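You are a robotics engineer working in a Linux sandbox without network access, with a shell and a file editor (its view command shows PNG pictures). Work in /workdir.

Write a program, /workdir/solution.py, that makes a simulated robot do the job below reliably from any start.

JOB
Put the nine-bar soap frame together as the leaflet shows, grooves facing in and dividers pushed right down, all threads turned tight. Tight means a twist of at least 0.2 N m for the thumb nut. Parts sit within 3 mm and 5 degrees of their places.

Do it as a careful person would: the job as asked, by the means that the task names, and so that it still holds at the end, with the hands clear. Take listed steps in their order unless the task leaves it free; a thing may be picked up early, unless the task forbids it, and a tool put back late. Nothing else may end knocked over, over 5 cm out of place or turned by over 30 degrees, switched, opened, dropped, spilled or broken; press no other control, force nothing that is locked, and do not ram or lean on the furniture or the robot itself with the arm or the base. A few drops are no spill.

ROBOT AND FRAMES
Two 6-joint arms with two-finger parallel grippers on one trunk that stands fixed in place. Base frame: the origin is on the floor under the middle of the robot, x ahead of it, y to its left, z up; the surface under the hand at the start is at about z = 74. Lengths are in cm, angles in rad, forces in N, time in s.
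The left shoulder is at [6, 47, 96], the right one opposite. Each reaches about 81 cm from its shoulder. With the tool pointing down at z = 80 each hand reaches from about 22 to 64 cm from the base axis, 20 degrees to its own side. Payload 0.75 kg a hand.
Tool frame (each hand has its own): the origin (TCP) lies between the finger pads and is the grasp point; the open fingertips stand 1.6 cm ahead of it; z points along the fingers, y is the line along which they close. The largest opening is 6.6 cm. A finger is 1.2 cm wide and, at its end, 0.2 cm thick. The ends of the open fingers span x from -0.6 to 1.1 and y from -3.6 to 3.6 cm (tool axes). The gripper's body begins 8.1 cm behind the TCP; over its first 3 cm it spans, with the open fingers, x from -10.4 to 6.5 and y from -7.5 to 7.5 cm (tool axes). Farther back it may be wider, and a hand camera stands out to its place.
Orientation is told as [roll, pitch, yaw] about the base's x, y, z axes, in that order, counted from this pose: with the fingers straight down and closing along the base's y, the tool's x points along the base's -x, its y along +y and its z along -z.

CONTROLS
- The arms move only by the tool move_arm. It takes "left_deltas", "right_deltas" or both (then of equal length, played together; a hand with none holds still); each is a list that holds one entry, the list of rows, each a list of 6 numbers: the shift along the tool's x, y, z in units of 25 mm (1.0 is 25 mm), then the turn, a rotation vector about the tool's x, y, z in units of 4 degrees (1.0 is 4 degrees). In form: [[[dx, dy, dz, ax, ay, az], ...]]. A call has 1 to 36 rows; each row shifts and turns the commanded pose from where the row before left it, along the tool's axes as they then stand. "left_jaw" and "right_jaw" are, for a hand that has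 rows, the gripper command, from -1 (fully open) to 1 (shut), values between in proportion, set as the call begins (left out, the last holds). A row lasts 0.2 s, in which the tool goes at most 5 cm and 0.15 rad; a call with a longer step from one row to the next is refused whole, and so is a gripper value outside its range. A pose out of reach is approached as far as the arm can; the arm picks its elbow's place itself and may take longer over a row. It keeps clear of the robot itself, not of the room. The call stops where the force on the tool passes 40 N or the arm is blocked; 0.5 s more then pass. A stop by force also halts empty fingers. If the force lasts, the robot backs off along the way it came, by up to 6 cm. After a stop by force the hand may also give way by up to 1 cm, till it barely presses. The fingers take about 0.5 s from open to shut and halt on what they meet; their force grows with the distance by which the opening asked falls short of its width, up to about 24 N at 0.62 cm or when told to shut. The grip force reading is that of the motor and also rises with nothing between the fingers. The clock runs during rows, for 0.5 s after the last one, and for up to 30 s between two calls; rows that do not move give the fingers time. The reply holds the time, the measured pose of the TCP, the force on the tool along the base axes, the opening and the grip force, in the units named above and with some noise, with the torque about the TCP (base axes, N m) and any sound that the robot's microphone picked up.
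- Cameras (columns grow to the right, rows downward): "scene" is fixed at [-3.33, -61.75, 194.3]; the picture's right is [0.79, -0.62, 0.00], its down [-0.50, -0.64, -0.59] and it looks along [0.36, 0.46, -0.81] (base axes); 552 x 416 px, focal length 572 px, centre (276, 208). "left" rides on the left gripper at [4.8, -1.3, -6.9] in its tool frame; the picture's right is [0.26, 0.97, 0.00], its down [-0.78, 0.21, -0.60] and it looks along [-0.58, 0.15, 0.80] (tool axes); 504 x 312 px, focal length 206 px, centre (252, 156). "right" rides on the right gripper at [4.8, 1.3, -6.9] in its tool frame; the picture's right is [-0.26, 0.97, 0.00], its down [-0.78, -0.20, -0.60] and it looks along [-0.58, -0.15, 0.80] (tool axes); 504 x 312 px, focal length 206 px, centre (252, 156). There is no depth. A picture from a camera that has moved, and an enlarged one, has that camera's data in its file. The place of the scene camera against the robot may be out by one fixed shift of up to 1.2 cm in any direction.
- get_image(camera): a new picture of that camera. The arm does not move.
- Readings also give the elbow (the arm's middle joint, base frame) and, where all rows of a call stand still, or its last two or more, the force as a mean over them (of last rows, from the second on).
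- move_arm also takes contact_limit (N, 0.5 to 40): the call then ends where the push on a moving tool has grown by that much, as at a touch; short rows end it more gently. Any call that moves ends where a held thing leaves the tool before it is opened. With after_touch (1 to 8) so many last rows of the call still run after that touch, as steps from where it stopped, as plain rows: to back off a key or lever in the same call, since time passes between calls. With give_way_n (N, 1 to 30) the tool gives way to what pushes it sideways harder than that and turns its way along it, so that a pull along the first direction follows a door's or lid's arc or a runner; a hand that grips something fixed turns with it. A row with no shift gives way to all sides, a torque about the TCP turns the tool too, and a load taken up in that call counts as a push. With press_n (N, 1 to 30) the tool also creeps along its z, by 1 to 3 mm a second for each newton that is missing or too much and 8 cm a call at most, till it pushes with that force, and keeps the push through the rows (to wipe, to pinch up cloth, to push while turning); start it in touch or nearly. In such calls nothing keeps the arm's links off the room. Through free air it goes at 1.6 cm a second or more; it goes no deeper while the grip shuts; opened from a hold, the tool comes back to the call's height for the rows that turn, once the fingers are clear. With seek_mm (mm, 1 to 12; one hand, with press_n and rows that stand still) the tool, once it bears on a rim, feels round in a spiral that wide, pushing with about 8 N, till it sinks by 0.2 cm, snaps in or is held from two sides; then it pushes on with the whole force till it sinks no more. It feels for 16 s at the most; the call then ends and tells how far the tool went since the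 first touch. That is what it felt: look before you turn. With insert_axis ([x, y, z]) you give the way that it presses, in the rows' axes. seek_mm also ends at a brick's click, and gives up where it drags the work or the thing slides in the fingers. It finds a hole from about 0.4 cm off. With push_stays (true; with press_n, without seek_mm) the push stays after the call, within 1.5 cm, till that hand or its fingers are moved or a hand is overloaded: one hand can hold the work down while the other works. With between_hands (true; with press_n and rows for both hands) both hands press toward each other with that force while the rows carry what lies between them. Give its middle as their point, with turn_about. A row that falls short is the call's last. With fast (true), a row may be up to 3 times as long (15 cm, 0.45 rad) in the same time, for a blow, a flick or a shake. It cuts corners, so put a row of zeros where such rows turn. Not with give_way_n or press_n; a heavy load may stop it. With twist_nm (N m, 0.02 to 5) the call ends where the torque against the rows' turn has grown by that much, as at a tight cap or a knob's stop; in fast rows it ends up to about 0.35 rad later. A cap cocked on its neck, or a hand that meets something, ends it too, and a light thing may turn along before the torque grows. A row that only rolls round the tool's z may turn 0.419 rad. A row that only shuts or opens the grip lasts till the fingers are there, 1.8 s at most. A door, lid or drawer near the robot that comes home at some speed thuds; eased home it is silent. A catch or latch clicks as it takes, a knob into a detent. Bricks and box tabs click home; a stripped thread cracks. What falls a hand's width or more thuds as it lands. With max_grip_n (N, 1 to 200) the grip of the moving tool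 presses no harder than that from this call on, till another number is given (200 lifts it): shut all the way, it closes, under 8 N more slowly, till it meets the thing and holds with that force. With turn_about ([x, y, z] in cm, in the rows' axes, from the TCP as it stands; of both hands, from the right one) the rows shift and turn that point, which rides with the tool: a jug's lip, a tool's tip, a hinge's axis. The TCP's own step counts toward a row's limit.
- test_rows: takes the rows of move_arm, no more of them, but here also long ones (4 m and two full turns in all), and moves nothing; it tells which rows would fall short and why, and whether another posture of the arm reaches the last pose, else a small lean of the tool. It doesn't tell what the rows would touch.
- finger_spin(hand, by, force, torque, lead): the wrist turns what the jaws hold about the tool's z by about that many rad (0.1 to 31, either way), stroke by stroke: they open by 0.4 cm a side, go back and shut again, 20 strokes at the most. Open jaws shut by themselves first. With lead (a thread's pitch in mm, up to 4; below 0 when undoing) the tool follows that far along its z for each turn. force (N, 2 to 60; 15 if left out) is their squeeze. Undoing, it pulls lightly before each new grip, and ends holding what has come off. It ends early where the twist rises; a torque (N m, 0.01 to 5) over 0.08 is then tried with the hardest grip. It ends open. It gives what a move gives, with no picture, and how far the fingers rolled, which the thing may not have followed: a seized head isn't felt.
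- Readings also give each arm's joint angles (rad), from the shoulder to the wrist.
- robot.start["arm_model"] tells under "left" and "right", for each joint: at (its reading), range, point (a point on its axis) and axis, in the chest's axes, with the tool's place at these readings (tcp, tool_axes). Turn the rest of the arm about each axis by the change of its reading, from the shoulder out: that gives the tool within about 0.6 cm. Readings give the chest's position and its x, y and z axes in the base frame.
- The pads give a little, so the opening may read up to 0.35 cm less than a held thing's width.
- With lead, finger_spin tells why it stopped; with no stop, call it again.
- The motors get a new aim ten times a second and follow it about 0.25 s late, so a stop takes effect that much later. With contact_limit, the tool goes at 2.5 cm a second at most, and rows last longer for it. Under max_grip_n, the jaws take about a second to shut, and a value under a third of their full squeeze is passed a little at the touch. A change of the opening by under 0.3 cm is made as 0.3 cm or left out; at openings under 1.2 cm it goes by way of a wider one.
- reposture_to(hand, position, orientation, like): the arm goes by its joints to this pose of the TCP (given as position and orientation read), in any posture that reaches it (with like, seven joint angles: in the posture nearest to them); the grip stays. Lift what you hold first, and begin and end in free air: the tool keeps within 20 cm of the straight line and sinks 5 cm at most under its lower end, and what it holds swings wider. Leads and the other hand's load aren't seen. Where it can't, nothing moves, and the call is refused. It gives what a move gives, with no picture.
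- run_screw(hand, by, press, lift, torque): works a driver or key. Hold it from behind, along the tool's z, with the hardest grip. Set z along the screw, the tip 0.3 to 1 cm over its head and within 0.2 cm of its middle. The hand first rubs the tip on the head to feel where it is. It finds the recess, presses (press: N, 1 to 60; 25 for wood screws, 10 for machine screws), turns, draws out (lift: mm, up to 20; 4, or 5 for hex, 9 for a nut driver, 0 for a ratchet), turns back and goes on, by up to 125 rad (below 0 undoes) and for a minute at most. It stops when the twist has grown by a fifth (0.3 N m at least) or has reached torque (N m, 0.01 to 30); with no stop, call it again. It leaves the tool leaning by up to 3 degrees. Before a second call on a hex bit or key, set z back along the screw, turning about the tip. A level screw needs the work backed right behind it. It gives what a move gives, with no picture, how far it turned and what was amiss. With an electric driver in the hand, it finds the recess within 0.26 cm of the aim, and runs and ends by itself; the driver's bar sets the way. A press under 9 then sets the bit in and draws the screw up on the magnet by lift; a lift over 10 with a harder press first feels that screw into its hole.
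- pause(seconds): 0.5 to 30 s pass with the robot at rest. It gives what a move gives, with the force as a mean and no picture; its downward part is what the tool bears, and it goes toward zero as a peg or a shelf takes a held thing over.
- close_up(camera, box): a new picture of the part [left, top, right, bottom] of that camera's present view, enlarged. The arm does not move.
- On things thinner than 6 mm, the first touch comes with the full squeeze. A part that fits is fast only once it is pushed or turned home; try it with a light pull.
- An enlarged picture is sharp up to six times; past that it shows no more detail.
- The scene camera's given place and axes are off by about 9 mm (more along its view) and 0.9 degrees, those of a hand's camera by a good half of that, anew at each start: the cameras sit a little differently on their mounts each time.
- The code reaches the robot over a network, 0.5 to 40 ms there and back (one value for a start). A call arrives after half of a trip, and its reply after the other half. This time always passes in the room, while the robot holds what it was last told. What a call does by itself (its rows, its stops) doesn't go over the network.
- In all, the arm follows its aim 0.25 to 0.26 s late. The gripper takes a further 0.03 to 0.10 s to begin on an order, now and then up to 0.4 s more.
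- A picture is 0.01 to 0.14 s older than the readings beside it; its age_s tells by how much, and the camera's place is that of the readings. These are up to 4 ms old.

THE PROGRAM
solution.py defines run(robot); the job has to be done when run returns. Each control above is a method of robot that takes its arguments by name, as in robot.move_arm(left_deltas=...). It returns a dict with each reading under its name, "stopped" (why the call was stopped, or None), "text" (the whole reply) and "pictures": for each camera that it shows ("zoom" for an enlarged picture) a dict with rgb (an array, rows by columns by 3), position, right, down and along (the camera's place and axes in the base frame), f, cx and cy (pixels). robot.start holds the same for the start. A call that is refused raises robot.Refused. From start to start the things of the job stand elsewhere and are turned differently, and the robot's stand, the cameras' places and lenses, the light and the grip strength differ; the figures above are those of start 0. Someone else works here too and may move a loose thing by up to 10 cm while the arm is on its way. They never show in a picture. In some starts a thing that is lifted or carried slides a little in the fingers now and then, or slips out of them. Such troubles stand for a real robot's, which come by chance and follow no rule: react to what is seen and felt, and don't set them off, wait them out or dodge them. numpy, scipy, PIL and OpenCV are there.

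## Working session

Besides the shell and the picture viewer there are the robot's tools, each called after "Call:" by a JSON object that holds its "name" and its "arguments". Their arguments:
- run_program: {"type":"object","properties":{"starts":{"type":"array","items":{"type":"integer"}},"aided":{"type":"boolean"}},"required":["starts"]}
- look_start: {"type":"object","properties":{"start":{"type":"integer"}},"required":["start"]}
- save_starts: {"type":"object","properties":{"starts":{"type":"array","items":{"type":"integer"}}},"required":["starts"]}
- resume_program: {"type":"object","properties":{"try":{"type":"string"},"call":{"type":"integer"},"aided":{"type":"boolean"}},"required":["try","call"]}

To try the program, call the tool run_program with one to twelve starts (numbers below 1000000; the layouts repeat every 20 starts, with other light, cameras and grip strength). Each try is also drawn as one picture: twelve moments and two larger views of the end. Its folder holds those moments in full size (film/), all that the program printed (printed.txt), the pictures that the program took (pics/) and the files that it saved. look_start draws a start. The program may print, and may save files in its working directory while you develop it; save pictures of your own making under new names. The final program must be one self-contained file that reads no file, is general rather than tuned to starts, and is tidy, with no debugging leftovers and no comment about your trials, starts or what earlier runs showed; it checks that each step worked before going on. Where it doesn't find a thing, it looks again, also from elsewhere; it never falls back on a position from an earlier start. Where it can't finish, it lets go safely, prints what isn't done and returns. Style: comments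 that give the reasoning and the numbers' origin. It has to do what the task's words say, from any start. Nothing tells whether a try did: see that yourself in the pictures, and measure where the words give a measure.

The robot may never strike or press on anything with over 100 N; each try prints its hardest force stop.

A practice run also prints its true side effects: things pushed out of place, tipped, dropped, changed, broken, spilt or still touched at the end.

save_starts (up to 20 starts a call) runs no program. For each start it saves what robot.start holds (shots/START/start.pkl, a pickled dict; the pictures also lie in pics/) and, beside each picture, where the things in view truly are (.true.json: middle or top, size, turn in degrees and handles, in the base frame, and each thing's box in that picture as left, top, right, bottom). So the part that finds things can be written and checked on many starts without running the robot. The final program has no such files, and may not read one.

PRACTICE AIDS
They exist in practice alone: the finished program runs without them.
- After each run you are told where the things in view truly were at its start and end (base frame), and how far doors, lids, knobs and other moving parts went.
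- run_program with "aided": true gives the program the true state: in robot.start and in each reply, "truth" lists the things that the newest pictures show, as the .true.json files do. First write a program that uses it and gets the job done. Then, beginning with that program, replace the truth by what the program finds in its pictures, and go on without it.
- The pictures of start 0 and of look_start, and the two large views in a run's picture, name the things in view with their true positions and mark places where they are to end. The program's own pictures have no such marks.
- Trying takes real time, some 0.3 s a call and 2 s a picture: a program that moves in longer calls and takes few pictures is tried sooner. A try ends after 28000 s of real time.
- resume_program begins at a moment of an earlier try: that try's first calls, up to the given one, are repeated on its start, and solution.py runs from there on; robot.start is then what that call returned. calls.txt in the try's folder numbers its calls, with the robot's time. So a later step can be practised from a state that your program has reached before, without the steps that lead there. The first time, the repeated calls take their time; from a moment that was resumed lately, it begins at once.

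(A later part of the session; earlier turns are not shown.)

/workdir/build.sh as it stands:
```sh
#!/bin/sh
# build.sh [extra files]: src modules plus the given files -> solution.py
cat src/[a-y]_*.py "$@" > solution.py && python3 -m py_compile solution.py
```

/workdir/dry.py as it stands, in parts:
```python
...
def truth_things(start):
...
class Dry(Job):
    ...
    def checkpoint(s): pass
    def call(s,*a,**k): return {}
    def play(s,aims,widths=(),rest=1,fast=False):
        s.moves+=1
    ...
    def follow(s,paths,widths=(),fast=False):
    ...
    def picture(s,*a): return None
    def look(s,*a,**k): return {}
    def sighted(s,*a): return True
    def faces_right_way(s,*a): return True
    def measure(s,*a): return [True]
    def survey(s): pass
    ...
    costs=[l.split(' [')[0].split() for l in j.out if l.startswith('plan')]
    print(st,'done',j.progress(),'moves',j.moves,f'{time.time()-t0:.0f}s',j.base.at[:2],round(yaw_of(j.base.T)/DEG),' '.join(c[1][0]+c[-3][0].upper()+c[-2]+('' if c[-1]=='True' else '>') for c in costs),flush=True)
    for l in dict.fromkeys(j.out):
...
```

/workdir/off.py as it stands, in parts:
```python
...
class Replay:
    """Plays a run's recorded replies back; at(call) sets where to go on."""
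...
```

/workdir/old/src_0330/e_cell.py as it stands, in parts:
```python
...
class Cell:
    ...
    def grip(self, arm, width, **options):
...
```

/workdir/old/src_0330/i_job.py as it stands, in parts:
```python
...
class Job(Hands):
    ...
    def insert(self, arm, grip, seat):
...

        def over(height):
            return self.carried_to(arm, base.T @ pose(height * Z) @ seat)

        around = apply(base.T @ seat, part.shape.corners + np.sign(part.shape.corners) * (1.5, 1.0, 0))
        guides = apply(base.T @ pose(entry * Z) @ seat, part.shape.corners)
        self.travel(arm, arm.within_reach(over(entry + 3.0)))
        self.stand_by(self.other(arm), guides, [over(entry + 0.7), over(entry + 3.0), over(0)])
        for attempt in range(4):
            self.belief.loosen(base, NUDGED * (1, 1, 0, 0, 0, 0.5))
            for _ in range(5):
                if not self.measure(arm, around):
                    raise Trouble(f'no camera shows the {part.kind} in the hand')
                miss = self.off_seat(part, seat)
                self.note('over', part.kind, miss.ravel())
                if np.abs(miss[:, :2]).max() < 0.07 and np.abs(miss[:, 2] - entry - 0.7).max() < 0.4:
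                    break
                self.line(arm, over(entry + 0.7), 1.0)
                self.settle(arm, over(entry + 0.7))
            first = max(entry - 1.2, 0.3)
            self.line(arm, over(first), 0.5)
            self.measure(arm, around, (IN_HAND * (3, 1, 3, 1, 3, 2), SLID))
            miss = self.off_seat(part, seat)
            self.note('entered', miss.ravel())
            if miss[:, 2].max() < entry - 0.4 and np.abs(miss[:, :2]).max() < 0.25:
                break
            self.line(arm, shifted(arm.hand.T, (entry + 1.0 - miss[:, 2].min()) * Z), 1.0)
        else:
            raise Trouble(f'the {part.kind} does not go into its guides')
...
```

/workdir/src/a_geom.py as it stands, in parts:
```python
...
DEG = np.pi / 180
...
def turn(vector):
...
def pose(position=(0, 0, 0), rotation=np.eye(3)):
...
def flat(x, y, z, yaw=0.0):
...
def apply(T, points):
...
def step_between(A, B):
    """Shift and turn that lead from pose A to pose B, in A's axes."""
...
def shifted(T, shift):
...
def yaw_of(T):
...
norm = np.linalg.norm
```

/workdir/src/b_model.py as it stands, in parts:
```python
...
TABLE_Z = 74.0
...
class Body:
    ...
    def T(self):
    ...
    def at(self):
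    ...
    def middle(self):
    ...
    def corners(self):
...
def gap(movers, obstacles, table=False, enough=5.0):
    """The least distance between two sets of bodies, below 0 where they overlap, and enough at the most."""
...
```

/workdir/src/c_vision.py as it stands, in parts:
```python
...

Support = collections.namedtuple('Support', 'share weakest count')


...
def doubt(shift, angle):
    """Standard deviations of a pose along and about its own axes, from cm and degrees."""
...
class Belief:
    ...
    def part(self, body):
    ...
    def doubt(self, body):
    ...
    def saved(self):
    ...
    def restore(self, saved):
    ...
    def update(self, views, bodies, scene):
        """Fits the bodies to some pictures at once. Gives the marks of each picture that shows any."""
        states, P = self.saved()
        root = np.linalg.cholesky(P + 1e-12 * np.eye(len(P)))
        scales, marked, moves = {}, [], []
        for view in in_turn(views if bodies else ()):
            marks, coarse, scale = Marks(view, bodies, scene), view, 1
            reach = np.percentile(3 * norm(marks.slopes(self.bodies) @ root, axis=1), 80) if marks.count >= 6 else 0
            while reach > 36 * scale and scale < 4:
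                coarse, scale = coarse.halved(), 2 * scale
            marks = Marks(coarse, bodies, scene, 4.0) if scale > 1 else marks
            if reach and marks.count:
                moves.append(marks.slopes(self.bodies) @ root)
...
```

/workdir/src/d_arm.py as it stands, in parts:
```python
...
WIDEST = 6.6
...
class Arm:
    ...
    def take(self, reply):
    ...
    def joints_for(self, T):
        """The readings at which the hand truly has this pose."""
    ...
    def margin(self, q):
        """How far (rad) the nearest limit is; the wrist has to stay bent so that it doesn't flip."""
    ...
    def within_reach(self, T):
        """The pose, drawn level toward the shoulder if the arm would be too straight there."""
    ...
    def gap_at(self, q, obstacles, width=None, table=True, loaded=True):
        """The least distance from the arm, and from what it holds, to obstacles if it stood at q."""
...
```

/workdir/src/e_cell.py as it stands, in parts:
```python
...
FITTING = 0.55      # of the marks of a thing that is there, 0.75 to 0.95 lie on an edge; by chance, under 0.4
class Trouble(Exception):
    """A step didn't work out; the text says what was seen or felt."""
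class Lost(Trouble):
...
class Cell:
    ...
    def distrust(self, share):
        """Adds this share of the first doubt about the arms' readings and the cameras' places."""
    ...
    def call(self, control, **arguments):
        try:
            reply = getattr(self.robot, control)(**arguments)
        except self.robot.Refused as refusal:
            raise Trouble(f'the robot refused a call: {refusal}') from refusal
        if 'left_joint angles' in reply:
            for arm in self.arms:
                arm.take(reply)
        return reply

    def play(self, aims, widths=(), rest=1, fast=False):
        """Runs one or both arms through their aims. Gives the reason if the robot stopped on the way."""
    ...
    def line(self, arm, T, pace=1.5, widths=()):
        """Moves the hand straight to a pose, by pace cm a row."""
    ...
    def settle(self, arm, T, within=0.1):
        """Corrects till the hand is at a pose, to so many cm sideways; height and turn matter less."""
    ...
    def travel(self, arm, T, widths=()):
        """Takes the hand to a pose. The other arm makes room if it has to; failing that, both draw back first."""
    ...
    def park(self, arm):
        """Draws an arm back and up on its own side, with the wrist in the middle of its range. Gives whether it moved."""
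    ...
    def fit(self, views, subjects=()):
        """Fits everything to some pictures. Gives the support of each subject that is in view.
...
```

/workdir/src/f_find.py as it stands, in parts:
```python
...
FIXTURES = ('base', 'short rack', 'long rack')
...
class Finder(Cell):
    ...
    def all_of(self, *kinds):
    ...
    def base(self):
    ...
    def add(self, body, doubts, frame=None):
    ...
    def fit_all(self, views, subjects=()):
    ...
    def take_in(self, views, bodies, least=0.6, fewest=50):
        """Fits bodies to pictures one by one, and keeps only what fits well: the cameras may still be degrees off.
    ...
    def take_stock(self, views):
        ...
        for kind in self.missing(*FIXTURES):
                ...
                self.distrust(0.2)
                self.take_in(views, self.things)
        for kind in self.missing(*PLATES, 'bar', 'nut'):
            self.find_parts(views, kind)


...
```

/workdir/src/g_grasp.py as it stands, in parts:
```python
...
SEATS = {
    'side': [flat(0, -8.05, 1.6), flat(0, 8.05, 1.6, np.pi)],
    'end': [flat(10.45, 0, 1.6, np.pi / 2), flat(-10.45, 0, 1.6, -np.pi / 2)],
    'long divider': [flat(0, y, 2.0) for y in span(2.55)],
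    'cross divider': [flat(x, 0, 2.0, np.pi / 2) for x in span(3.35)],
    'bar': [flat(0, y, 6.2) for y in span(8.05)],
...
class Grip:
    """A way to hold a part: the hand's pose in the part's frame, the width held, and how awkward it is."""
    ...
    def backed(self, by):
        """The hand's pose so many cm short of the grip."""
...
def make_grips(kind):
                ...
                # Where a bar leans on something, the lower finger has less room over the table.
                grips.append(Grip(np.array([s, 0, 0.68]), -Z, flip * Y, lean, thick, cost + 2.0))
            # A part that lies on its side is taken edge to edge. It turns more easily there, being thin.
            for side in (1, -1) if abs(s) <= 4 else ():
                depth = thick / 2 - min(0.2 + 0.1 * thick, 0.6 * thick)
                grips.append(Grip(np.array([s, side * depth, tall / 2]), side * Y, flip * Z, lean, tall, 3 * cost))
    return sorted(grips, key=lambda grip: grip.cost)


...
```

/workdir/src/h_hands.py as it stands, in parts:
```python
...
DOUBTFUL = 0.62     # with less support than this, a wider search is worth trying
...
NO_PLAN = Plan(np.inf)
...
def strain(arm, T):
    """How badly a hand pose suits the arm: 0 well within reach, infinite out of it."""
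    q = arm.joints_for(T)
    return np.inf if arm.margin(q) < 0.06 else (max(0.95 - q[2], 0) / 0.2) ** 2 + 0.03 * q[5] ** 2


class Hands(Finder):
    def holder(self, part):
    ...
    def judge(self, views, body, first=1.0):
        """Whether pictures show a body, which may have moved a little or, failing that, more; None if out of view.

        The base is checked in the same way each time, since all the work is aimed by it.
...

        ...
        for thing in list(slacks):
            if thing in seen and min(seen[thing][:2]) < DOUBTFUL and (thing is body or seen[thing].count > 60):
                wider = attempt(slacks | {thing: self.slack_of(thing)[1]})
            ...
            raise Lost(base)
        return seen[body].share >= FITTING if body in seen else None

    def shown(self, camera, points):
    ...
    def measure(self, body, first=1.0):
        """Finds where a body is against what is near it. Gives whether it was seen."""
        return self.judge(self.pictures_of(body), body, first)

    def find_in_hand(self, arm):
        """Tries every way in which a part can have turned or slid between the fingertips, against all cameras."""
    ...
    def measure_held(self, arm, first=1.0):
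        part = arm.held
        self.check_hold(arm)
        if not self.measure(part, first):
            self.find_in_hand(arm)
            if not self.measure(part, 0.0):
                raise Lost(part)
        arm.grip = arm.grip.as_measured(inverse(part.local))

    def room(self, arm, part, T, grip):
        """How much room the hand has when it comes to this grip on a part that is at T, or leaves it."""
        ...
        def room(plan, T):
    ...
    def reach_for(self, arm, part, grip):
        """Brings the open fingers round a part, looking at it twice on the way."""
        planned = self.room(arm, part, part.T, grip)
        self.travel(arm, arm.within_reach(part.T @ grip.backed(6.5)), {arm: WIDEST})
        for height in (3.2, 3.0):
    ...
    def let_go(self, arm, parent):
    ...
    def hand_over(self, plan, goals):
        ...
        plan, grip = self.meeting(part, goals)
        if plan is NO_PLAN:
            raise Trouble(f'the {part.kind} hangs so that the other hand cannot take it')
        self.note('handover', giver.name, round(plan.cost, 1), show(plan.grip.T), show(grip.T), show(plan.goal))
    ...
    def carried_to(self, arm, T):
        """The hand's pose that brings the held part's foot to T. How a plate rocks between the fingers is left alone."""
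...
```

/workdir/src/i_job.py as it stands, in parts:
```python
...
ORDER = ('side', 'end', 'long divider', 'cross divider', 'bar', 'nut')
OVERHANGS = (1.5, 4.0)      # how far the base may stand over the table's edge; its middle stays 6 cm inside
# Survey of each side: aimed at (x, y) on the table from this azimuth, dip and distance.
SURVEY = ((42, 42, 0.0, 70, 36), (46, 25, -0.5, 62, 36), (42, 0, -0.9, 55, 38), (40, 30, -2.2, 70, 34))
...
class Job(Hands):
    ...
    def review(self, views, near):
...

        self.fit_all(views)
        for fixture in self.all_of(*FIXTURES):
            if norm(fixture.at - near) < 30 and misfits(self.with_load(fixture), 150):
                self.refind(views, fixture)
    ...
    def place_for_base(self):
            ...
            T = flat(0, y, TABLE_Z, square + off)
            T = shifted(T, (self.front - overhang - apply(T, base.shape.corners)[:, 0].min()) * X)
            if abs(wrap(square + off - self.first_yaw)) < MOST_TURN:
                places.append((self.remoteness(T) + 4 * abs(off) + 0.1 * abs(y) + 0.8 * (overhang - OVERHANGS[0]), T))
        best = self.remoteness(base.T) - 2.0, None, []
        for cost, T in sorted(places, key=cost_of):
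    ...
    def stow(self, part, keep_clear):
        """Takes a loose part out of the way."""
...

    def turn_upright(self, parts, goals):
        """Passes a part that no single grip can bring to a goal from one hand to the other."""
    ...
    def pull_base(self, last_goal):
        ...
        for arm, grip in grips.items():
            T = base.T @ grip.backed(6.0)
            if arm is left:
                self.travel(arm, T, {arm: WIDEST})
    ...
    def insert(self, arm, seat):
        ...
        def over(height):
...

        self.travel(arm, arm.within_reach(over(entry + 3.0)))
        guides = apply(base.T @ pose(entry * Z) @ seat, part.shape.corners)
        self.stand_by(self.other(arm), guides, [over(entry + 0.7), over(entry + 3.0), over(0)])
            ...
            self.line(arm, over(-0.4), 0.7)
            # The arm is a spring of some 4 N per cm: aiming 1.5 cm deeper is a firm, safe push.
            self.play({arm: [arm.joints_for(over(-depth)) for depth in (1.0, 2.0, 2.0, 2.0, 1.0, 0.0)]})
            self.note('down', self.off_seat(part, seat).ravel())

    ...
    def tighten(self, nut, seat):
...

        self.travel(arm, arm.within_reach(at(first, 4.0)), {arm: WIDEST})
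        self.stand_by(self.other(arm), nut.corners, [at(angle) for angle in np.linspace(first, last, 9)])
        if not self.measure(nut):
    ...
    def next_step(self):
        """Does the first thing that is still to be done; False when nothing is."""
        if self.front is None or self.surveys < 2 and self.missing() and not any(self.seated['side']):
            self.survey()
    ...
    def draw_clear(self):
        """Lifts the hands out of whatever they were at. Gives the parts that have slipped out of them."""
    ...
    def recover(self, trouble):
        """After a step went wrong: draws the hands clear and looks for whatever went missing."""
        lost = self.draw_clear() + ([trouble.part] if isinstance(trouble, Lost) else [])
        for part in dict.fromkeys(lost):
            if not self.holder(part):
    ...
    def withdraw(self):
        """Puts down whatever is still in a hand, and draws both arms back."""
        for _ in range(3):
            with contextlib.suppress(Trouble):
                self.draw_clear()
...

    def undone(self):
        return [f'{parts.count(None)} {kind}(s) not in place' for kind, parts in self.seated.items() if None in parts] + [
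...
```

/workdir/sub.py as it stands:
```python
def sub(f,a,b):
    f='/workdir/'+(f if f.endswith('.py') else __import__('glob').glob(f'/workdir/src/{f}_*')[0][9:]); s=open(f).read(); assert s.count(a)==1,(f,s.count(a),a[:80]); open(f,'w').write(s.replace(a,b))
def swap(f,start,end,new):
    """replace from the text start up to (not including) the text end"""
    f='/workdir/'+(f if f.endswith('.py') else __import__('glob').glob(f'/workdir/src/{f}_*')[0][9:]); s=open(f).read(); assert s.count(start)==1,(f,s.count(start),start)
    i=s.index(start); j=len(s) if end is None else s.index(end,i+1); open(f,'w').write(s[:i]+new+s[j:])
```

```bash
cd /workdir && grep -h -e TROUBLE -e stopped runs/028_start6[348]/log.txt | cut -c1-200 | sed 's/^\[[0-9]* [0-9]*s\]//' | sort | uniq -c | sort -rn | head -20; cat > /tmp/p.py <<'EOF'
from off import *
for st in (63,64,68):
    r=Replay(f'028_start{st}');j=Job(r);seen=set()
    for n,e in r.log.items():
        if n!='start' and "robot's body" in e[3].get('text',''):
            rep=e[3]
            for a in j.arms:
                if a.name+'_deltas' in e[2]:
                    a.take(rep);key=(a.name,tuple(np.round(a.hand.at/1.5)))
                    if key in seen: continue
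                    seen.add(key);t=rep['text'];k=t.index("robot's body")
                    print(st,n,a.name,a.hand.at,'z',a.hand.T[:3,2],'x',a.hand.T[:3,0],'w',a.width,'gaps hand/fing/links',[round(gap(b,j.trunk[:1],enough=20),1) for b in ([a.hand],a.fingers,a.links)],round(gap([a.hand],[a.turret],enough=20),1),t[max(k-110,0):k+60] if len(seen)==1 else '')
EOF
OPENBLAS_NUM_THREADS=1 python3 - < /tmp/p.py
```

```text
     13  TROUBLE a base is not where it was
      9  TROUBLE the fingers shut to 0.0 cm on the bar, which is 2.0 cm thick
      1  TROUBLE the side does not sit in its place: [[-0.15  0.34  0.18]
      1  TROUBLE the end has its grooves on the other side
      1  TROUBLE the end does not sit in its place: [[-0.09  0.21 -0.28]
      1  TROUBLE a end is not where it was
63 186 right [ 21.32 -13.17  84.89] z [ 0.09 -0.01 -1.  ] x [ 0.01 -1.    0.01] w 6.59 gaps hand/fing/links [np.float64(8.2), np.float64(-0.4), np.float64(6.1)] 19.2 34.69, 123.6]
right hand out of reach, approached as far as the arm can: row 3 (row 3: the arm would meet the robot's body; short by 1.2 cm and 0.0 rad)
right joints allo
63 192 right [ 21.62 -13.06  80.26] z [ 0.09  0.   -1.  ] x [ 0.01 -1.   -0.  ] w 2.52 gaps hand/fing/links [np.float64(3.6), np.float64(-0.5), np.float64(6.5)] 19.2 
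63 194 right [ 21.61 -13.1   80.23] z [ 0.09  0.   -1.  ] x [ 0.01 -1.   -0.  ] w 2.52 gaps hand/fing/links [np.float64(3.6), np.float64(-0.5), np.float64(6.5)] 19.2 
64 382 left [26.29 33.7  81.73] z [ 0.5   0.23 -0.83] x [-0.06  0.97  0.24] w 6.56 gaps hand/fing/links [np.float64(-1.8), np.float64(-0.1), np.float64(5.9)] 3.1  40.0, 125.51]
left hand out of reach, approached as far as the arm can: row 3 (row 3: the arm would meet the robot's body; short by 1.6 cm and 0.0 rad)
right_position: [
64 384 left [26.01 33.79 81.65] z [ 0.49  0.25 -0.83] x [-0.07  0.97  0.25] w 3.37 gaps hand/fing/links [np.float64(-1.9), np.float64(0.9), np.float64(5.9)] 3.1 
64 388 left [24.79 33.73 81.11] z [ 0.44  0.28 -0.85] x [-0.06  0.96  0.28] w 3.37 gaps hand/fing/links [np.float64(-2.2), np.float64(0.2), np.float64(5.8)] 2.9 
64 389 left [24.37 33.79 80.96] z [ 0.42  0.29 -0.86] x [-0.06  0.96  0.29] w 3.37 gaps hand/fing/links [np.float64(-2.2), np.float64(-0.1), np.float64(5.8)] 2.8 
64 430 left [26.13 34.8  81.76] z [ 0.49  0.25 -0.83] x [-0.06  0.97  0.25] w 6.53 gaps hand/fing/links [np.float64(-1.8), np.float64(-0.1), np.float64(6.0)] 2.4 
64 457 left [25.14 35.3  81.44] z [ 0.45  0.28 -0.85] x [-0.06  0.96  0.28] w 3.4 gaps hand/fing/links [np.float64(-2.0), np.float64(0.4), np.float64(6.0)] 2.0 
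64 459 left [24.42 35.52 80.98] z [ 0.42  0.29 -0.86] x [-0.04  0.95  0.31] w 3.4 gaps hand/fing/links [np.float64(-2.3), np.float64(-0.1), np.float64(5.9)] 1.7 
```

```bash
cd /workdir && cat ev.py sn.py | head -90; cat o1.txt o2.txt
```

```text
# ev.py [NAME=value ...] [-v] [-kSTEP] [runs]: the joint judge on saved snapshots, against truth
from sn import *
Cell.fit=off._fit;notes=[];Cell.note=lambda s,*a:notes.append(a)
def truth_pose(e,kind,near):
    ts=[t for t in e['truth'] if KIND.get(t['name'])==kind]
    return min(ts,key=lambda t:norm(near-t['centre'])) if ts else None
def err(e,T,B,shape):
    m=apply(T,shape.middle);t=truth_pose(e,e['kind'],m);tb=truth_pose(e,'base',m)
    if not t or not tb or e['kind']=='base' or norm(m-tb['centre'])>20: return None
    d=(m-apply(B,SHAPES['base'].middle))-(np.array(t['centre'])-tb['centre'])
    tilt=np.arccos(min(abs(T[2,2]),1))/DEG-min(t['tilt'],180-t['tilt'])
    return np.r_[d@flat(0,0,0,yaw_of(T))[:3,:3],tilt]
if __name__=='__main__':
    step=1;runs=[]
    for a in sys.argv[1:]:
        if '=' in a: exec(a,vars(off))
        elif a[:2]=='-k': step=int(a[2:])
        elif a[0]!='-': runs.append('028_start'+a)
    rows=[];t0=time.time()
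    for e in [e for e in snaps(*runs) if e['how']=='measure'][::step]:
        j,views,b=restore(e);notes.clear()
        for v in views: v.stance=j.stance()
        try: res=j.judge(views,b,e['first'])
        except Lost: res='LOSTBASE'
        seen=[n for n in notes if n[0]=='judged'][0][1];sb,sB=(seen.get(x,np.full(3,np.nan)) for x in(b,j.base))
        new,old=err(e,b.T,j.base.T,b.shape),err(e,e['T'],e['base'],b.shape)
        bad=new is not None and (np.abs(new[:3]).max()>.3 or abs(new[3])>3)
        if new is not None: rows.append(np.r_[new,old,sb[:2],sB[:2],res is not True and res is not np.True_,len(notes)>1])
        if '-v' in sys.argv and (bad or res=='LOSTBASE' or not res): print(e['run'][-2:],e['n'],e['kind'],e['caller'][:9],res,sb,sB,'new',new,'old',old,'wider'*(len(notes)>1))
    R=np.array(rows);A=np.abs(R)
    print(len(R),f'{time.time()-t0:.0f}s','new rms',np.sqrt(np.mean(np.minimum(A[:,:4],(.5,.5,.5,5))**2,0)),'>0.3:',(A[:,:3].max(1)>.3).sum(),'old',np.sqrt(np.mean(np.minimum(A[:,4:8],(.5,.5,.5,5))**2,0)),(A[:,4:7].max(1)>.3).sum(),'unseen',R[:,12].sum(),'wider',R[:,13].sum(),'share 5/50%',np.nanpercentile(R[:,8:12],(5,50),axis=0).T.ravel())
# helpers for snapshots
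from off import *
import off
RP={}
def snaps(*runs):
    return [e for r in runs for e in pickle.load(open(f'/workdir/snaps/{r}.pkl','rb'))]
def restore(e):
    r=RP.setdefault(e['run'],None) or RP.__setitem__(e['run'],Replay(e['run'])) or RP[e['run']]
    j=load_job(e['state'],None);views=[]
    if hasattr(off,'upgrade'): off.upgrade(j)
    for n,name in e['views']:
        p=list(r.full(r.log[n][3])['pictures'].values())[0];cam=[c for c,k in j.cameras.items() if k==name][0]
        for a in j.arms:
            if a.camera is cam: a.take_picture(p)
        v=View(p,cam);v.stance=j.stance();v.n=n;views.append(v)
    return j,views,j.things[e['body']]
20 47s s88 s89 l84 r85 l71 r83 l81 l82 l78 r85 r79 r89 err 0.62 missing [] ['nut err 1.1 tilt 48/0']
21 38s s89 s87 l87 r91 l84 r80 l91 l91 l91 r89 r84 r89 err 0.88 missing [] ['long divider err 1.2 tilt 1/0', 'long divider err 1.2 tilt 1/0', 'side err 1.2 tilt 1/0', 'side err 1.2 tilt 1/0', 'bar err 1.0 tilt 0/0', 'bar err 1.0 tilt 3/7']
```

```bash
cd /workdir && cat > /tmp/p.py <<'EOF'
from sub import *
# robust root
sub('c','''        root = np.linalg.cholesky(P + 1e-12 * np.eye(len(P)))
''','''        variances, axes = np.linalg.eigh(P)
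        root = axes * np.sqrt(np.maximum(variances, 1e-12))
''')
sub('c','''Support = collections.namedtuple('Support', 'share weakest count')
''','''class Support(collections.namedtuple('Support', 'share weakest count')):
    """The share of a thing's marks that lie on an edge, that share in its worst direction, and the number of marks."""

    @property
    def worth(self):
        return min(self.share, self.weakest + 0.15)
''')
# failures
sub('h','''    """How badly a hand pose suits the arm: 0 well within reach, infinite out of it."""
    q = arm.joints_for(T)
    return np.inf if arm.margin(q) < 0.06 else (max(0.95 - q[2], 0) / 0.2) ** 2 + 0.03 * q[5] ** 2
''','''    """How badly a hand pose suits the arm: 0 well within reach, infinite out of it. What went wrong before counts too."""
    q = arm.joints_for(T)
    if arm.margin(q) < 0.06:
        return np.inf
    failed = sum(np.exp(-np.sum((step_between(T, U) / doubt(3.0, 15.0)) ** 2)) for U in arm.failures)
    return (max(0.95 - q[2], 0) / 0.2) ** 2 + 0.03 * q[5] ** 2 + 3.0 * failed
''')
sub('h','''        planned = self.room(arm, part, part.T, grip)
''','''        planned, arm.goal = self.room(arm, part, part.T, grip), part.T @ grip.T
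''')
sub('h','''        part = arm.held
        self.travel(arm, arm.within_reach(self.carried_to(arm, shifted(T, 3.0 * Z))))
''','''        part, arm.goal = arm.held, self.carried_to(arm, T)
        self.travel(arm, arm.within_reach(self.carried_to(arm, shifted(T, 3.0 * Z))))
''')
sub('i','''        self.travel(arm, arm.within_reach(over(entry + 3.0)))
''','''        arm.goal = over(0)
        self.travel(arm, arm.within_reach(over(entry + 3.0)))
''')
sub('i','''            T = base.T @ grip.backed(6.0)
''','''            T, arm.goal = base.T @ grip.backed(6.0), base.T @ grip.T
''')
sub('i','''        self.travel(arm, arm.within_reach(at(first, 4.0)), {arm: WIDEST})
''','''        arm.goal = at(first)
        self.travel(arm, arm.within_reach(at(first, 4.0)), {arm: WIDEST})
''')
sub('i','''        lost = self.draw_clear() + ([trouble.part] if isinstance(trouble, Lost) else [])
''','''        for arm in self.arms:
            arm.failures += [] if arm.goal is None else [arm.goal]
            arm.goal = None
        lost = self.draw_clear() + ([trouble.part] if isinstance(trouble, Lost) else [])
''')
sub('i','''        if self.front is None or self.surveys < 2 and''','''        for arm in self.arms:
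            arm.goal = None
        if self.front is None or self.surveys < 2 and''')
sub('i','''            # The arm is a spring of some 4 N per cm: aiming 1.5 cm deeper is a firm, safe push.
            self.play({arm: [arm.joints_for(over(-depth)) for depth in (1.0, 2.0, 2.0, 2.0, 1.0, 0.0)]})
''','''            # The arm is a spring of 3 to 20 N per cm, by its posture: aiming 1.3 cm deeper is a firm, safe push.
            self.play({arm: [arm.joints_for(over(-depth)) for depth in (0.8, 1.3, 1.3, 1.3, 0.6, 0.0)]})
''')
sub('i','''            T = shifted(T, (self.front - overhang - apply(T, base.shape.corners)[:, 0].min()) * X)
            if abs(''','''            T = shifted(T, (self.front - overhang - apply(T, base.shape.corners)[:, 0].min()) * X)
            # The open fingers need room between the nearest wall and the robot's own platform.
            T = shifted(T, max(NEAREST_WALL - min((T @ seat)[0, 3] for seat in SEATS['side'] + SEATS['end']), 0) * X)
            if abs(''')
sub('i','''OVERHANGS = (1.5, 4.0)      # how far the base may stand over the table's edge; its middle stays 6 cm inside
''','''OVERHANGS = (1.0, 2.5, 4.0)     # how far the base may stand over the table's edge; its middle stays 6 cm inside
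NEAREST_WALL = 24.5
''')
sub('i','0.8 * (overhang - OVERHANGS[0])','1.0 * (overhang - OVERHANGS[0])')
EOF
python3 - < /tmp/p.py; cat o1.txt o2.txt
```

```text
20 47s s88 s89 l84 r85 l71 r83 l81 l82 l78 r85 r79 r89 err 0.62 missing [] ['nut err 1.1 tilt 48/0']
21 38s s89 s87 l87 r91 l84 r80 l91 l91 l91 r89 r84 r89 err 0.88 missing [] ['long divider err 1.2 tilt 1/0', 'long divider err 1.2 tilt 1/0', 'side err 1.2 tilt 1/0', 'side err 1.2 tilt 1/0', 'bar err 1.0 tilt 0/0', 'bar err 1.0 tilt 3/7']
```

```bash
ps aux | grep t5 | head; sleep 45; cat /workdir/o1.txt /workdir/o2.txt | cut -c1-100
```

```text
agent     6657  0.0  0.0   7696  3276 ?        S    06:41   0:00 timeout 900 python3 t5.py -b
agent     6752  0.0  0.0   4320  2688 ?        S    06:42   0:00 grep t5
20 47s s88 s89 l84 r85 l71 r83 l81 l82 l78 r85 r79 r89 err 0.62 missing [] ['nut err 1.1 tilt 48/0']
23 56s s91 s93 l90 r87 l91 r83 l86 l88 l89 r82 r93 r88 err 0.22 missing [] 
21 38s s89 s87 l87 r91 l84 r80 l91 l91 l91 r89 r84 r89 err 0.88 missing [] ['long divider err 1.2 ti
24 39s s88 s87 l89 r89 l83 r94 l91 l78 l87 r86 r86 r90 err 0.66 missing [] 
26 32s s88 s88 l88 r84 l78 r85 l86 l86 l88 r87 r80 r91 err 0.69 missing [] 
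```

```bash
cd /workdir && cat > /tmp/p.py <<'EOF'
from sub import *
sub('h','''        """Whether pictures show a body, which may have moved a little or, failing that, more; None if out of view.
''','''        """Finds a body that may have moved a little or, failing that, more. Gives its support, or None if it isn't seen.
''')
sub('h','''        return seen[body].share >= FITTING if body in seen else None
''','''        return seen[body] if body in seen and seen[body].share >= FITTING else None
''')
sub('h','''            if thing in seen and min(seen[thing][:2]) < DOUBTFUL and''','''            if thing in seen and seen[thing].worth < DOUBTFUL + 0.1 and''')
sub('h','''        """Finds where a body is against what is near it. Gives whether it was seen."""
''','')
sub('h','''        if not self.measure(part, first):
            self.find_in_hand(arm)
            if not self.measure(part, 0.0):
                raise Lost(part)
''','''        seen = self.measure(part, first)
        if not seen or seen.worth < DOUBTFUL:
            before = self.belief.saved()
            self.find_in_hand(arm)
            again = self.measure(part, 0.0)
            if not seen and not again:
                raise Lost(part)
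            if not again or seen and again.worth < seen.worth + 0.05:
                self.belief.restore(before)
''')
sub('i','''        if plan is NO_PLAN:
            raise Trouble(f'no hand can bring''','''        if plan is NO_PLAN and self.holder(parts[0]):
            self.lay_down(self.holder(parts[0]))
            raise Lost(parts[0])
        if plan is NO_PLAN:
            raise Trouble(f'no hand can bring''')
sub('i','''    def turn_upright(self, parts, goals):''','''    def lay_down(self, arm):
        """The last resort: lowers the held part onto the nearest free piece of table, however it hangs, and lets go."""
        part, spots = arm.held, []
        lowest = pose(-np.r_[part.middle[:2], apply(part.T, part.shape.points)[:, 2].min()])
        for x, y, yaw in itertools.product(np.arange(4, 36, 3), np.arange(-54, 55, 3), np.arange(-90, 91, 45) * DEG):
            T = flat(self.front + x, y, TABLE_Z, yaw) @ lowest
            if apply(T, part.corners)[:, 0].min() > self.front + 2:
                spots.append((norm(T[:3, 3] - lowest[:3, 3] - part.middle + T[:3, :3] @ part.middle * 0) * 0
                              + norm(apply(T, part.middle) - part.middle) + 5 * strain(arm, T @ arm.hand.T), T @ arm.hand.T))
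        for cost, T in sorted(spots, key=cost_of):
            if cost < np.inf and arm.gap_at(arm.joints_for(T), self.obstacles, WIDEST, table=False) > 1.0:
                self.travel(arm, arm.within_reach(shifted(T, 4.0 * Z)))
                self.line(arm, T, 0.7)
                return self.let_go(arm, None)
        raise Trouble(f'there is no free place to put the {part.kind}')

    def turn_upright(self, parts, goals):''')
sub('i','''                spots.append((norm(T[:3, 3] - lowest[:3, 3] - part.middle + T[:3, :3] @ part.middle * 0) * 0
                              + norm(apply(T, part.middle) - part.middle) + 5 * strain(arm, T @ arm.hand.T), T @ arm.hand.T))
''','''                spots.append((norm(apply(T, part.middle) - part.middle) + 5 * strain(arm, T @ arm.hand.T), T @ arm.hand.T))
''')
swap('i','''        for _ in range(3):
            with contextlib.suppress(Trouble):''','    def undone(','''        for attempt in range(4):
            with contextlib.suppress(Trouble):
                self.draw_clear()
                for arm in self.arms:
                    if arm.held and attempt == 0:
                        self.stow(arm.held, [])
                    if arm.held:
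                        self.lay_down(arm)
                for arm in self.arms:
                    self.park(arm)
                return

''')
sub('dry.py','''    def look(s,*a,**k): return {}
    def sighted(s,*a): return True
''','''    def fit(s,*a,**k): return {}
    def judge(s,*a): return Support(1,1,100)
''')
sub('dry.py','def measure(s,*a): return [True]','def measure(s,*a): return Support(1,1,100)')
sub('dry.py',"def call(s,*a,**k): return {}","def call(s,*a,**k): return {}\n    def settle(s,arm,T,within=0): s.follow({arm:[arm.joints_for(T)]})")
sub('dry.py',"j.base.at[:2],round(yaw_of(j.base.T)/DEG),","j.base.at[:2],round(yaw_of(j.base.T)/DEG),'over',round(j.front-j.base.corners[:,0].min(),1),")
EOF
python3 - < /tmp/p.py; sleep 420; cat o1.txt o2.txt | cut -c1-150
```

```text
20 47s s88 s89 l84 r85 l71 r83 l81 l82 l78 r85 r79 r89 err 0.62 missing [] ['nut err 1.1 tilt 48/0']
23 56s s91 s93 l90 r87 l91 r83 l86 l88 l89 r82 r93 r88 err 0.22 missing [] 
25 35s s91 s90 l87 r84 l93 r89 l87 l86 l90 r90 r91 r89 err 0.34 missing [] 
27 39s s90 s92 l91 r90 l94 r88 l94 l87 l92 r88 r79 r89 err 0.52 missing [] 
29 33s s92 s93 l85 r84 l83 r83 l82 l82 l93 r89 r84 r93 err 0.76 missing [] 
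31 41s s95 s95 l86 r91 l85 r82 l86 l88 l91 r88 r92 r93 err 0.39 missing [] 
34 40s s93 s91 l89 r85 l84 r90 l86 l88 l89 r86 r85 r92 err 0.17 missing [] 
37 34s s91 s91 l91 r93 l84 r84 l89 l88 l88 r89 r87 r92 err 0.26 missing [] 
41 31s s90 s90 l89 r88 l78 r77 l85 r87 l85 r82 l87 r90 err 0.83 missing [] ['long divider err 1.0 tilt 1/0', 'long divider err 1.0 tilt 2/0', 'side er
45 40s s86 s85 l83 r84 l88 r88 l85 r82 l82 r87 l90 r87 err 0.23 missing [] ['long divider err 0.2 tilt 5/0']
60 31s s94 s94 l82 r87 l82 r84 l89 r85 l86 r80 l87 r89 err 0.60 missing [] 
64 37s s94 s93 l90 r85 l91 r95 l91 r89 l83 r88 l91 r90 err 0.60 missing [] 
68 40s s95 s90 l84 r81 l94 r90 l81 r85 l86 r88 l88 r86 err 0.44 missing [] 
72 43s s90 s90 l85 r80 l75 r74 l86 r78 l90 r76 l87 r88 err 0.73 missing [] 
21 38s s89 s87 l87 r91 l84 r80 l91 l91 l91 r89 r84 r89 err 0.88 missing [] ['long divider err 1.2 tilt 1/0', 'long divider err 1.2 tilt 1/0', 'side er
24 39s s88 s87 l89 r89 l83 r94 l91 l78 l87 r86 r86 r90 err 0.66 missing [] 
26 32s s88 s88 l88 r84 l78 r85 l86 l86 l88 r87 r80 r91 err 0.69 missing [] 
28 33s s81 s85 l89 r79 l93 r92 l87 l86 l89 r85 r92 r93 err 0.41 missing [] 
30 36s s79 s83 l86 r85 l84 r93 l90 l87 l89 r82 r82 r88 err 0.28 missing [] 
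32 51s s90 s88 l81 r90 l69 r85 l86 l88 l86 r83 r85 r91 err 0.60 missing [] 
35 36s s92 s91 l83 r83 l72 r79 l87 l82 l85 r82 r71 r89 err 0.24 missing [] 
38 30s s94 s93 l88 r91 l91 r91 l89 l91 l90 r89 r88 r92 err 0.72 missing [] 
43 37s s87 s89 l85 r90 l89 r85 l90 r85 l89 r91 l92 r88 err 0.20 missing [] 
49 46s s78 s88 l75 r82 l71 r77 l80 r82 l83 r81 l85 r93 err 0.83 missing [] ['nut err 1.1 tilt 0/0']
63 39s s91 s92 l82 r93 l91 r86 l82 r85 l88 r91 l89 r88 err 0.32 missing [] 
65 55s s79 s80 l85 r91 l92 r83 l83 r80 l82 r88 l92 r88 err 0.14 missing [] 
69 48s s90 s91 l88 r87 l88 r79 l86 r88 l84 r83 l92 r93 err 0.94 missing [] ['nut err 1.0 tilt 0/0', 'nut err 1.2 tilt 0/0']
79 37s s87 s85 l80 r90 l81 r86 l90 r81 l89 r86 l90 r92 err 0.16 missing [] 
```

```bash
cd /workdir && cat > /tmp/p.py <<'EOF'
from sub import *
sub('i','''        self.fit_all(views)
        for fixture in self.all_of(*FIXTURES):
''','''        self.take_in(views, self.things)
        for fixture in self.all_of(*FIXTURES):
''')
sub('i','''        lost = self.draw_clear() + ([trouble.part] if isinstance(trouble, Lost) else [])
''','''        lost = self.draw_clear() + ([trouble.part] if isinstance(trouble, Lost) else [])
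        # The fault may also lie in what has been learnt about the arms and the cameras.
        self.distrust(0.3 if any(part.kind == 'base' for part in lost) else 0.08)
''')
EOF
python3 - < /tmp/p.py; export OPENBLAS_NUM_THREADS=1; (python3 dry.py 0 1 2 3 4 5 6 7 8 9 > o1.txt 2>&1 &); timeout 575 python3 dry.py 10 11 12 13 14 15 16 17 18 19 > o2.txt 2>&1; cat o1.txt o2.txt
```

```text
0 done 18 moves 345 54s [37.8  1.3] 180 over 4.0 sL0.1 sL4.9 eR0.2 eR3.0 lL0.1 lL0.4 cR0.1 cR0.7 bL0.1 bL3.9 nR0.0 nR0.7 nR1.0 nR6.6> nL0.3
1 done 18 moves 341 51s [37.8 -2.5] -90 over 1.0 sL0.2 sL2.4 eR0.1 eR4.7> eL0.6 lL0.4 lL0.8 cR0.1 cR0.4 bL0.0 bL2.5 nR0.0 nR0.0 nR1.2 nR11.2
2 done 18 moves 358 59s [37.8 -2.2] -90 over 1.0 sL0.2 sL2.2 eR0.1 eR4.7> eL0.6 lL0.3 lL0.7 cR0.1 cR0.4 bL0.0 bL2.3 nR0.0 nR0.0 nR1.2 nR4.0> nL0.0
3 done 18 moves 351 76s [ 32.8 -13.9] -90 over 1.0 sL2.7 sL6.6 eR0.1 eR0.1 lL2.7 lL4.1 cR0.1 cR0.1 bL1.8 bR5.5 nR0.0 nR0.0 nR0.0 nR0.3
    handover right 1.4 [1.35 0.95 0.6 ] [  -0.   -127.28  127.28] [-3.35  0.    1.8 ] [180.   0.   0.] [29.63  7.79 95.58] [ 26.96  46.7  112.74]
4 done 9 moves 199 97s [35.8  1.4] -180 over 1.0 sL0.1 sL2.7 eR0.2 eR2.1 lL0.1 lL0.2 cR0.0 cR0.4 bL0.1
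    TROUBLE no hand can bring a bar from where it lies to where it has to go
5 done 18 moves 324 48s [ 32.8 -13.5] -90 over 1.0 sL3.8 sL6.4 eR0.1 eR0.1 lL2.5 lL3.9 cR0.1 cR0.1 bL1.7 bR6.1 nR0.0 nR0.0 nR0.0 nR0.6
6 done 18 moves 358 58s [37.8 -1.5] -90 over 1.0 sL0.2 sL2.0 eR0.1 eR4.7> eL0.5 lL0.2 lL0.5 cR0.1 cR0.5 bL0.0 bL2.0 nR0.0 nR0.0 nR1.3 nR4.0> nL0.0
7 done 18 moves 325 57s [35.8  1.2] 180 over 1.0 sL0.1 sL3.0 eR0.2 eR2.0 lL0.1 lL0.3 cR0.1 cR0.4 bL0.1 bL3.3 nR0.0 nR0.3 nR0.5 nR4.3> nL0.3
8 done 18 moves 361 59s [35.92 -5.  ] -10 over 2.5 sL0.1 sL4.6> sR0.1 eR0.1 eR0.2 lL0.4 lL2.2 cR0.1 cR0.1 bL0.1 bL4.5> bR0.1 nR0.0 nR0.0 nR0.1 nR2.6
10 done 18 moves 343 47s [32.8  2.9] -90 over 1.0 sL0.1 sL0.2 eR0.1 eR4.5> eL0.2 lL0.1 lL0.1 cR0.1 cR1.6 bL0.1 bL0.2 nL0.0 nR0.0 nR0.0 nR2.6
    HIT -0.1 put_down stow
11 done 18 moves 360 67s [37.8 -2.6] -90 over 1.0 sL0.1 sL2.4 eR0.1 eR4.7> eL0.6 lL0.4 lL0.9 cR0.1 cR0.4 bL0.1 bL6.3 bL7.2 nR0.0 nR0.0 nR1.2 nR4.0> nL0.0
    TROUBLE the left arm has no clear way to [29. 29. 82.]
12 done 18 moves 370 60s [37.8 -2.6] -90 over 1.0 sL0.1 sL2.4 eR0.1 eR4.7> eL0.6 lL0.4 lL0.8 cR0.1 cR0.4 bL0.1 bR0.8 nR0.0 nL0.0 nR0.0 nR4.0> nL0.0
    HIT -0.1 reach_for pick
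    handover left 1.4 [1.56 0.97 0.6 ] [  -8.61 -123.13  123.13] [-1.87  0.    1.92] [  0. 172.   0.] [36.   -7.58 95.58] [45.  0.  0.]
13 done 18 moves 340 56s [32.55 -0.5 ] -90 over -3.7 sL0.1 sL0.5 eR0.1 eR4.4> eL0.2 lL0.1 lL0.1 cR0.1 cR0.2 bL0.0 bL0.5 nR0.0 nR0.0 nL0.3 nR1.2
14 done 18 moves 338 51s [38.94  2.8 ] -85 over 1.0 sL0.1 sL0.7 eR0.1 eR4.6> eL0.1 lL0.1 lL0.2 cR0.3 cR3.2 bL0.1 bL0.8 nR0.0 nR0.3 nR3.0 nR4.7> nL0.0
15 done 18 moves 357 63s [37.8 -2.5] -90 over 1.0 sL0.1 sL2.3 eR0.1 eR4.7> eL0.6 lL0.4 lL0.8 cR0.1 cR0.4 bL0.0 bL2.5 nR0.0 nR0.0 nR1.2 nR4.0> nL0.0
16 done 18 moves 359 61s [37.8 -2.9] -90 over 1.0 sL0.1 sL2.6 eR0.1 eR4.8> eL0.6 lL0.4 lL1.0 cR0.1 cR0.3 bL0.1 bL2.7 nR0.0 nL0.0 nR0.0 nR4.1> nL0.0
17 done 18 moves 355 56s [37.8 -2.6] -90 over 1.0 sL0.1 sL2.4 eR0.1 eR4.7> eL0.6 lL0.4 lL0.9 cR0.1 cR0.4 bL0.0 bL2.6 nR0.0 nR0.0 nR1.2 nR4.0> nL0.0
18 done 18 moves 358 49s [35.8 -3.2] 0 over 1.0 sL0.1 sL4.7> sR0.1 eR0.1 eR0.7 lL0.1 lL1.9 cR0.1 cR0.1 bL0.1 bL4.7> bR0.1 nR0.0 nR0.0 nR0.0 nR4.3
```

```bash
cd /workdir && sleep 20; tail -3 o1.txt; tail -2 o2.txt; cat > /tmp/p.py <<'EOF'
from dry import *
for st in range(20):
    ts=truth_things(st);j=Dry(st)
    print(st,'front',round(j.front,1),[(t['centre'],t['yaw'],t['tilt']) for t in ts if t['name']=='clamp bar'])
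EOF
python3 - < /tmp/p.py; ls shots/4/pics
```

```text
6 done 18 moves 358 58s [37.8 -1.5] -90 over 1.0 sL0.2 sL2.0 eR0.1 eR4.7> eL0.5 lL0.2 lL0.5 cR0.1 cR0.5 bL0.0 bL2.0 nR0.0 nR0.0 nR1.3 nR4.0> nL0.0
7 done 18 moves 325 57s [35.8  1.2] 180 over 1.0 sL0.1 sL3.0 eR0.2 eR2.0 lL0.1 lL0.3 cR0.1 cR0.4 bL0.1 bL3.3 nR0.0 nR0.3 nR0.5 nR4.3> nL0.3
8 done 18 moves 361 59s [35.92 -5.  ] -10 over 2.5 sL0.1 sL4.6> sR0.1 eR0.1 eR0.2 lL0.4 lL2.2 cR0.1 cR0.1 bL0.1 bL4.5> bR0.1 nR0.0 nR0.0 nR0.1 nR2.6
17 done 18 moves 355 56s [37.8 -2.6] -90 over 1.0 sL0.1 sL2.4 eR0.1 eR4.7> eL0.6 lL0.4 lL0.9 cR0.1 cR0.4 bL0.0 bL2.6 nR0.0 nR0.0 nR1.2 nR4.0> nL0.0
18 done 18 moves 358 49s [35.8 -3.2] 0 over 1.0 sL0.1 sL4.7> sR0.1 eR0.1 eR0.7 lL0.1 lL1.9 cR0.1 cR0.1 bL0.1 bL4.7> bR0.1 nR0.0 nR0.0 nR0.0 nR4.3
0 front 28.3 [([41.4, 30.5, 76.2], -88.0, 0), ([30.6, 28.8, 74.6], -95.0, 0)]
1 front 28.3 [([41.9, 29.1, 76.2], -88.0, 0), ([34.0, 21.1, 75.2], -105.0, 7)]
2 front 28.3 [([42.8, 29.2, 76.2], -88.0, 0), ([38.8, 29.1, 76.2], -88.0, 0)]
3 front 23.3 [([37.0, 15.1, 76.2], -92.0, 0), ([28.7, 7.0, 75.0], -87.0, 90)]
4 front 23.3 [([37.7, 30.5, 76.2], -91.0, 0), ([29.3, 35.0, 75.0], 81.0, 28)]
5 front 23.3 [([38.3, 15.0, 76.2], -92.0, 0), ([31.5, 15.1, 75.7], -81.0, 5)]
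6 front 28.3 [([41.8, 28.9, 76.2], -86.0, 0), ([33.2, 20.6, 74.6], -86.0, 180)]
7 front 23.3 [([38.6, 30.1, 76.2], -85.0, 0), ([27.6, 37.3, 74.6], 91.0, 0)]
8 front 23.3 [([37.5, 22.1, 76.2], -106.0, 0), ([33.7, 23.2, 76.2], -106.0, 0)]
9 front 33.3 [([47.3, 22.0, 76.2], -86.0, 0), ([41.5, 27.0, 76.2], -87.0, 0)]
10 front 23.3 [([37.7, 36.6, 76.2], -94.0, 0), ([33.7, 36.9, 76.2], -94.0, 0)]
11 front 28.3 [([41.3, 29.7, 76.2], -94.0, 0), ([32.0, 28.5, 75.0], 77.0, 25)]
12 front 28.3 [([41.2, 30.4, 76.2], -88.0, 0), ([33.7, 37.7, 75.6], -81.0, 104)]
13 front 18.3 [([30.9, 31.9, 76.2], -91.0, 0), ([26.9, 32.0, 76.2], -91.0, 0)]
14 front 28.3 [([41.2, 34.5, 76.2], -91.0, 0), ([37.2, 34.6, 76.2], -91.0, 0)]
15 front 28.3 [([42.0, 29.5, 76.2], -90.0, 0), ([33.9, 17.4, 75.5], -104.0, 31)]
16 front 28.3 [([42.0, 30.1, 76.2], -93.0, 0), ([38.0, 30.3, 76.2], -93.0, 0)]
17 front 28.3 [([43.1, 32.1, 76.2], -91.0, 0), ([29.2, 20.8, 74.6], 90.0, 0)]
18 front 23.3 [([36.6, 22.2, 76.2], -92.0, 0), ([32.4, 18.3, 76.2], 92.0, 0)]
19 front 28.3 [([42.8, 36.1, 76.2], -88.0, 0), ([35.0, 38.6, 74.6], 93.0, 0)]
000_left.json
000_left.png
000_left.true.json
000_right.json
000_right.png
000_right.true.json
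000_scene.json
000_scene.png
000_scene.true.json
```

View /workdir/shots/4/pics/000_scene.png

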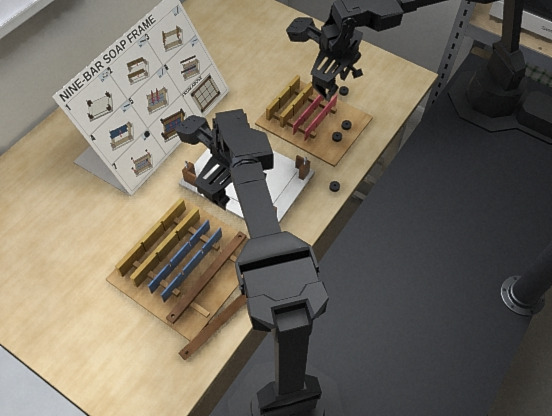

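```bash
cd /workdir && cat > /tmp/p.py <<'EOF'
from sub import *
sub('g','''                grips.append(Grip(np.array([s, 0, 0.68]), -Z, flip * Y, lean, thick, cost + 2.0))
''','''                grips.append(Grip(np.array([s, 0, 0.68]), -Z, flip * Y, lean, thick, cost + 2.0))
                # And the hand may have no room to lean all the way with it.
                for R in [turn(X * roll * DEG) for roll in (13, -13) if abs(s) <= 5 and abs(lean) < 0.3]:
                    grips.append(Grip(np.array([s, 0, 0.5]), R @ -Z, R @ Y * flip, lean, thick + 0.1, cost + 3.0))
''')
EOF
python3 - < /tmp/p.py; export OPENBLAS_NUM_THREADS=1; (python3 dry.py 4 9 15 > o1.txt 2>&1 &); timeout 575 python3 dry.py 11 19 0 > o2.txt 2>&1; sleep 15; cat o1.txt o2.txt
```

```text
4 done 18 moves 341 51s [35.8  1.4] -180 over 1.0 sL0.1 sL2.7 eR0.2 eR2.1 lL0.1 lL0.2 cR0.0 cR0.4 bL0.1 bL4.4 nR0.0 nL0.0 nR0.3 nR4.9> nL0.8
9 done 18 moves 345 68s [43.66 -3.7 ] 175 over 4.0 sL0.5 sL8.9> sR0.4 eR0.1 eR3.6 lL1.5 lL5.1 cR0.1 cR0.6 bL0.4 bL6.8> bR1.3 nR0.0 nR0.4 nR0.8 nR8.0
15 done 18 moves 357 59s [37.8 -2.5] -90 over 1.0 sL0.1 sL2.3 eR0.1 eR4.7> eL0.6 lL0.4 lL0.8 cR0.1 cR0.4 bL0.0 bL2.5 nR0.0 nR0.0 nR1.2 nR4.0> nL0.0
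11 done 18 moves 358 54s [37.8 -2.6] -90 over 1.0 sL0.1 sL2.4 eR0.1 eR4.7> eL0.6 lL0.4 lL0.9 cR0.1 cR0.4 bL0.1 bL4.1 nR0.0 nR0.0 nR1.2 nR4.0> nL0.0
19 done 18 moves 339 54s [38.94  2.4 ] -85 over 1.0 sL0.1 sL0.8 eR0.1 eR4.6> eL0.1 lL0.1 lL0.2 cR0.2 cR2.9 bL0.1 bL4.5 nR0.0 nR0.3 nR2.8 nR4.0> nL0.0
0 done 18 moves 345 65s [37.8  1.3] 180 over 4.0 sL0.1 sL4.9 eR0.2 eR3.0 lL0.1 lL0.4 cR0.1 cR0.7 bL0.1 bL3.6 nR0.0 nR0.7 nR1.0 nR6.6> nL0.3
```

```bash
cd /workdir && cp -r src old/src_0720 && ./build.sh devhook.py
```

```text
(no output)
```

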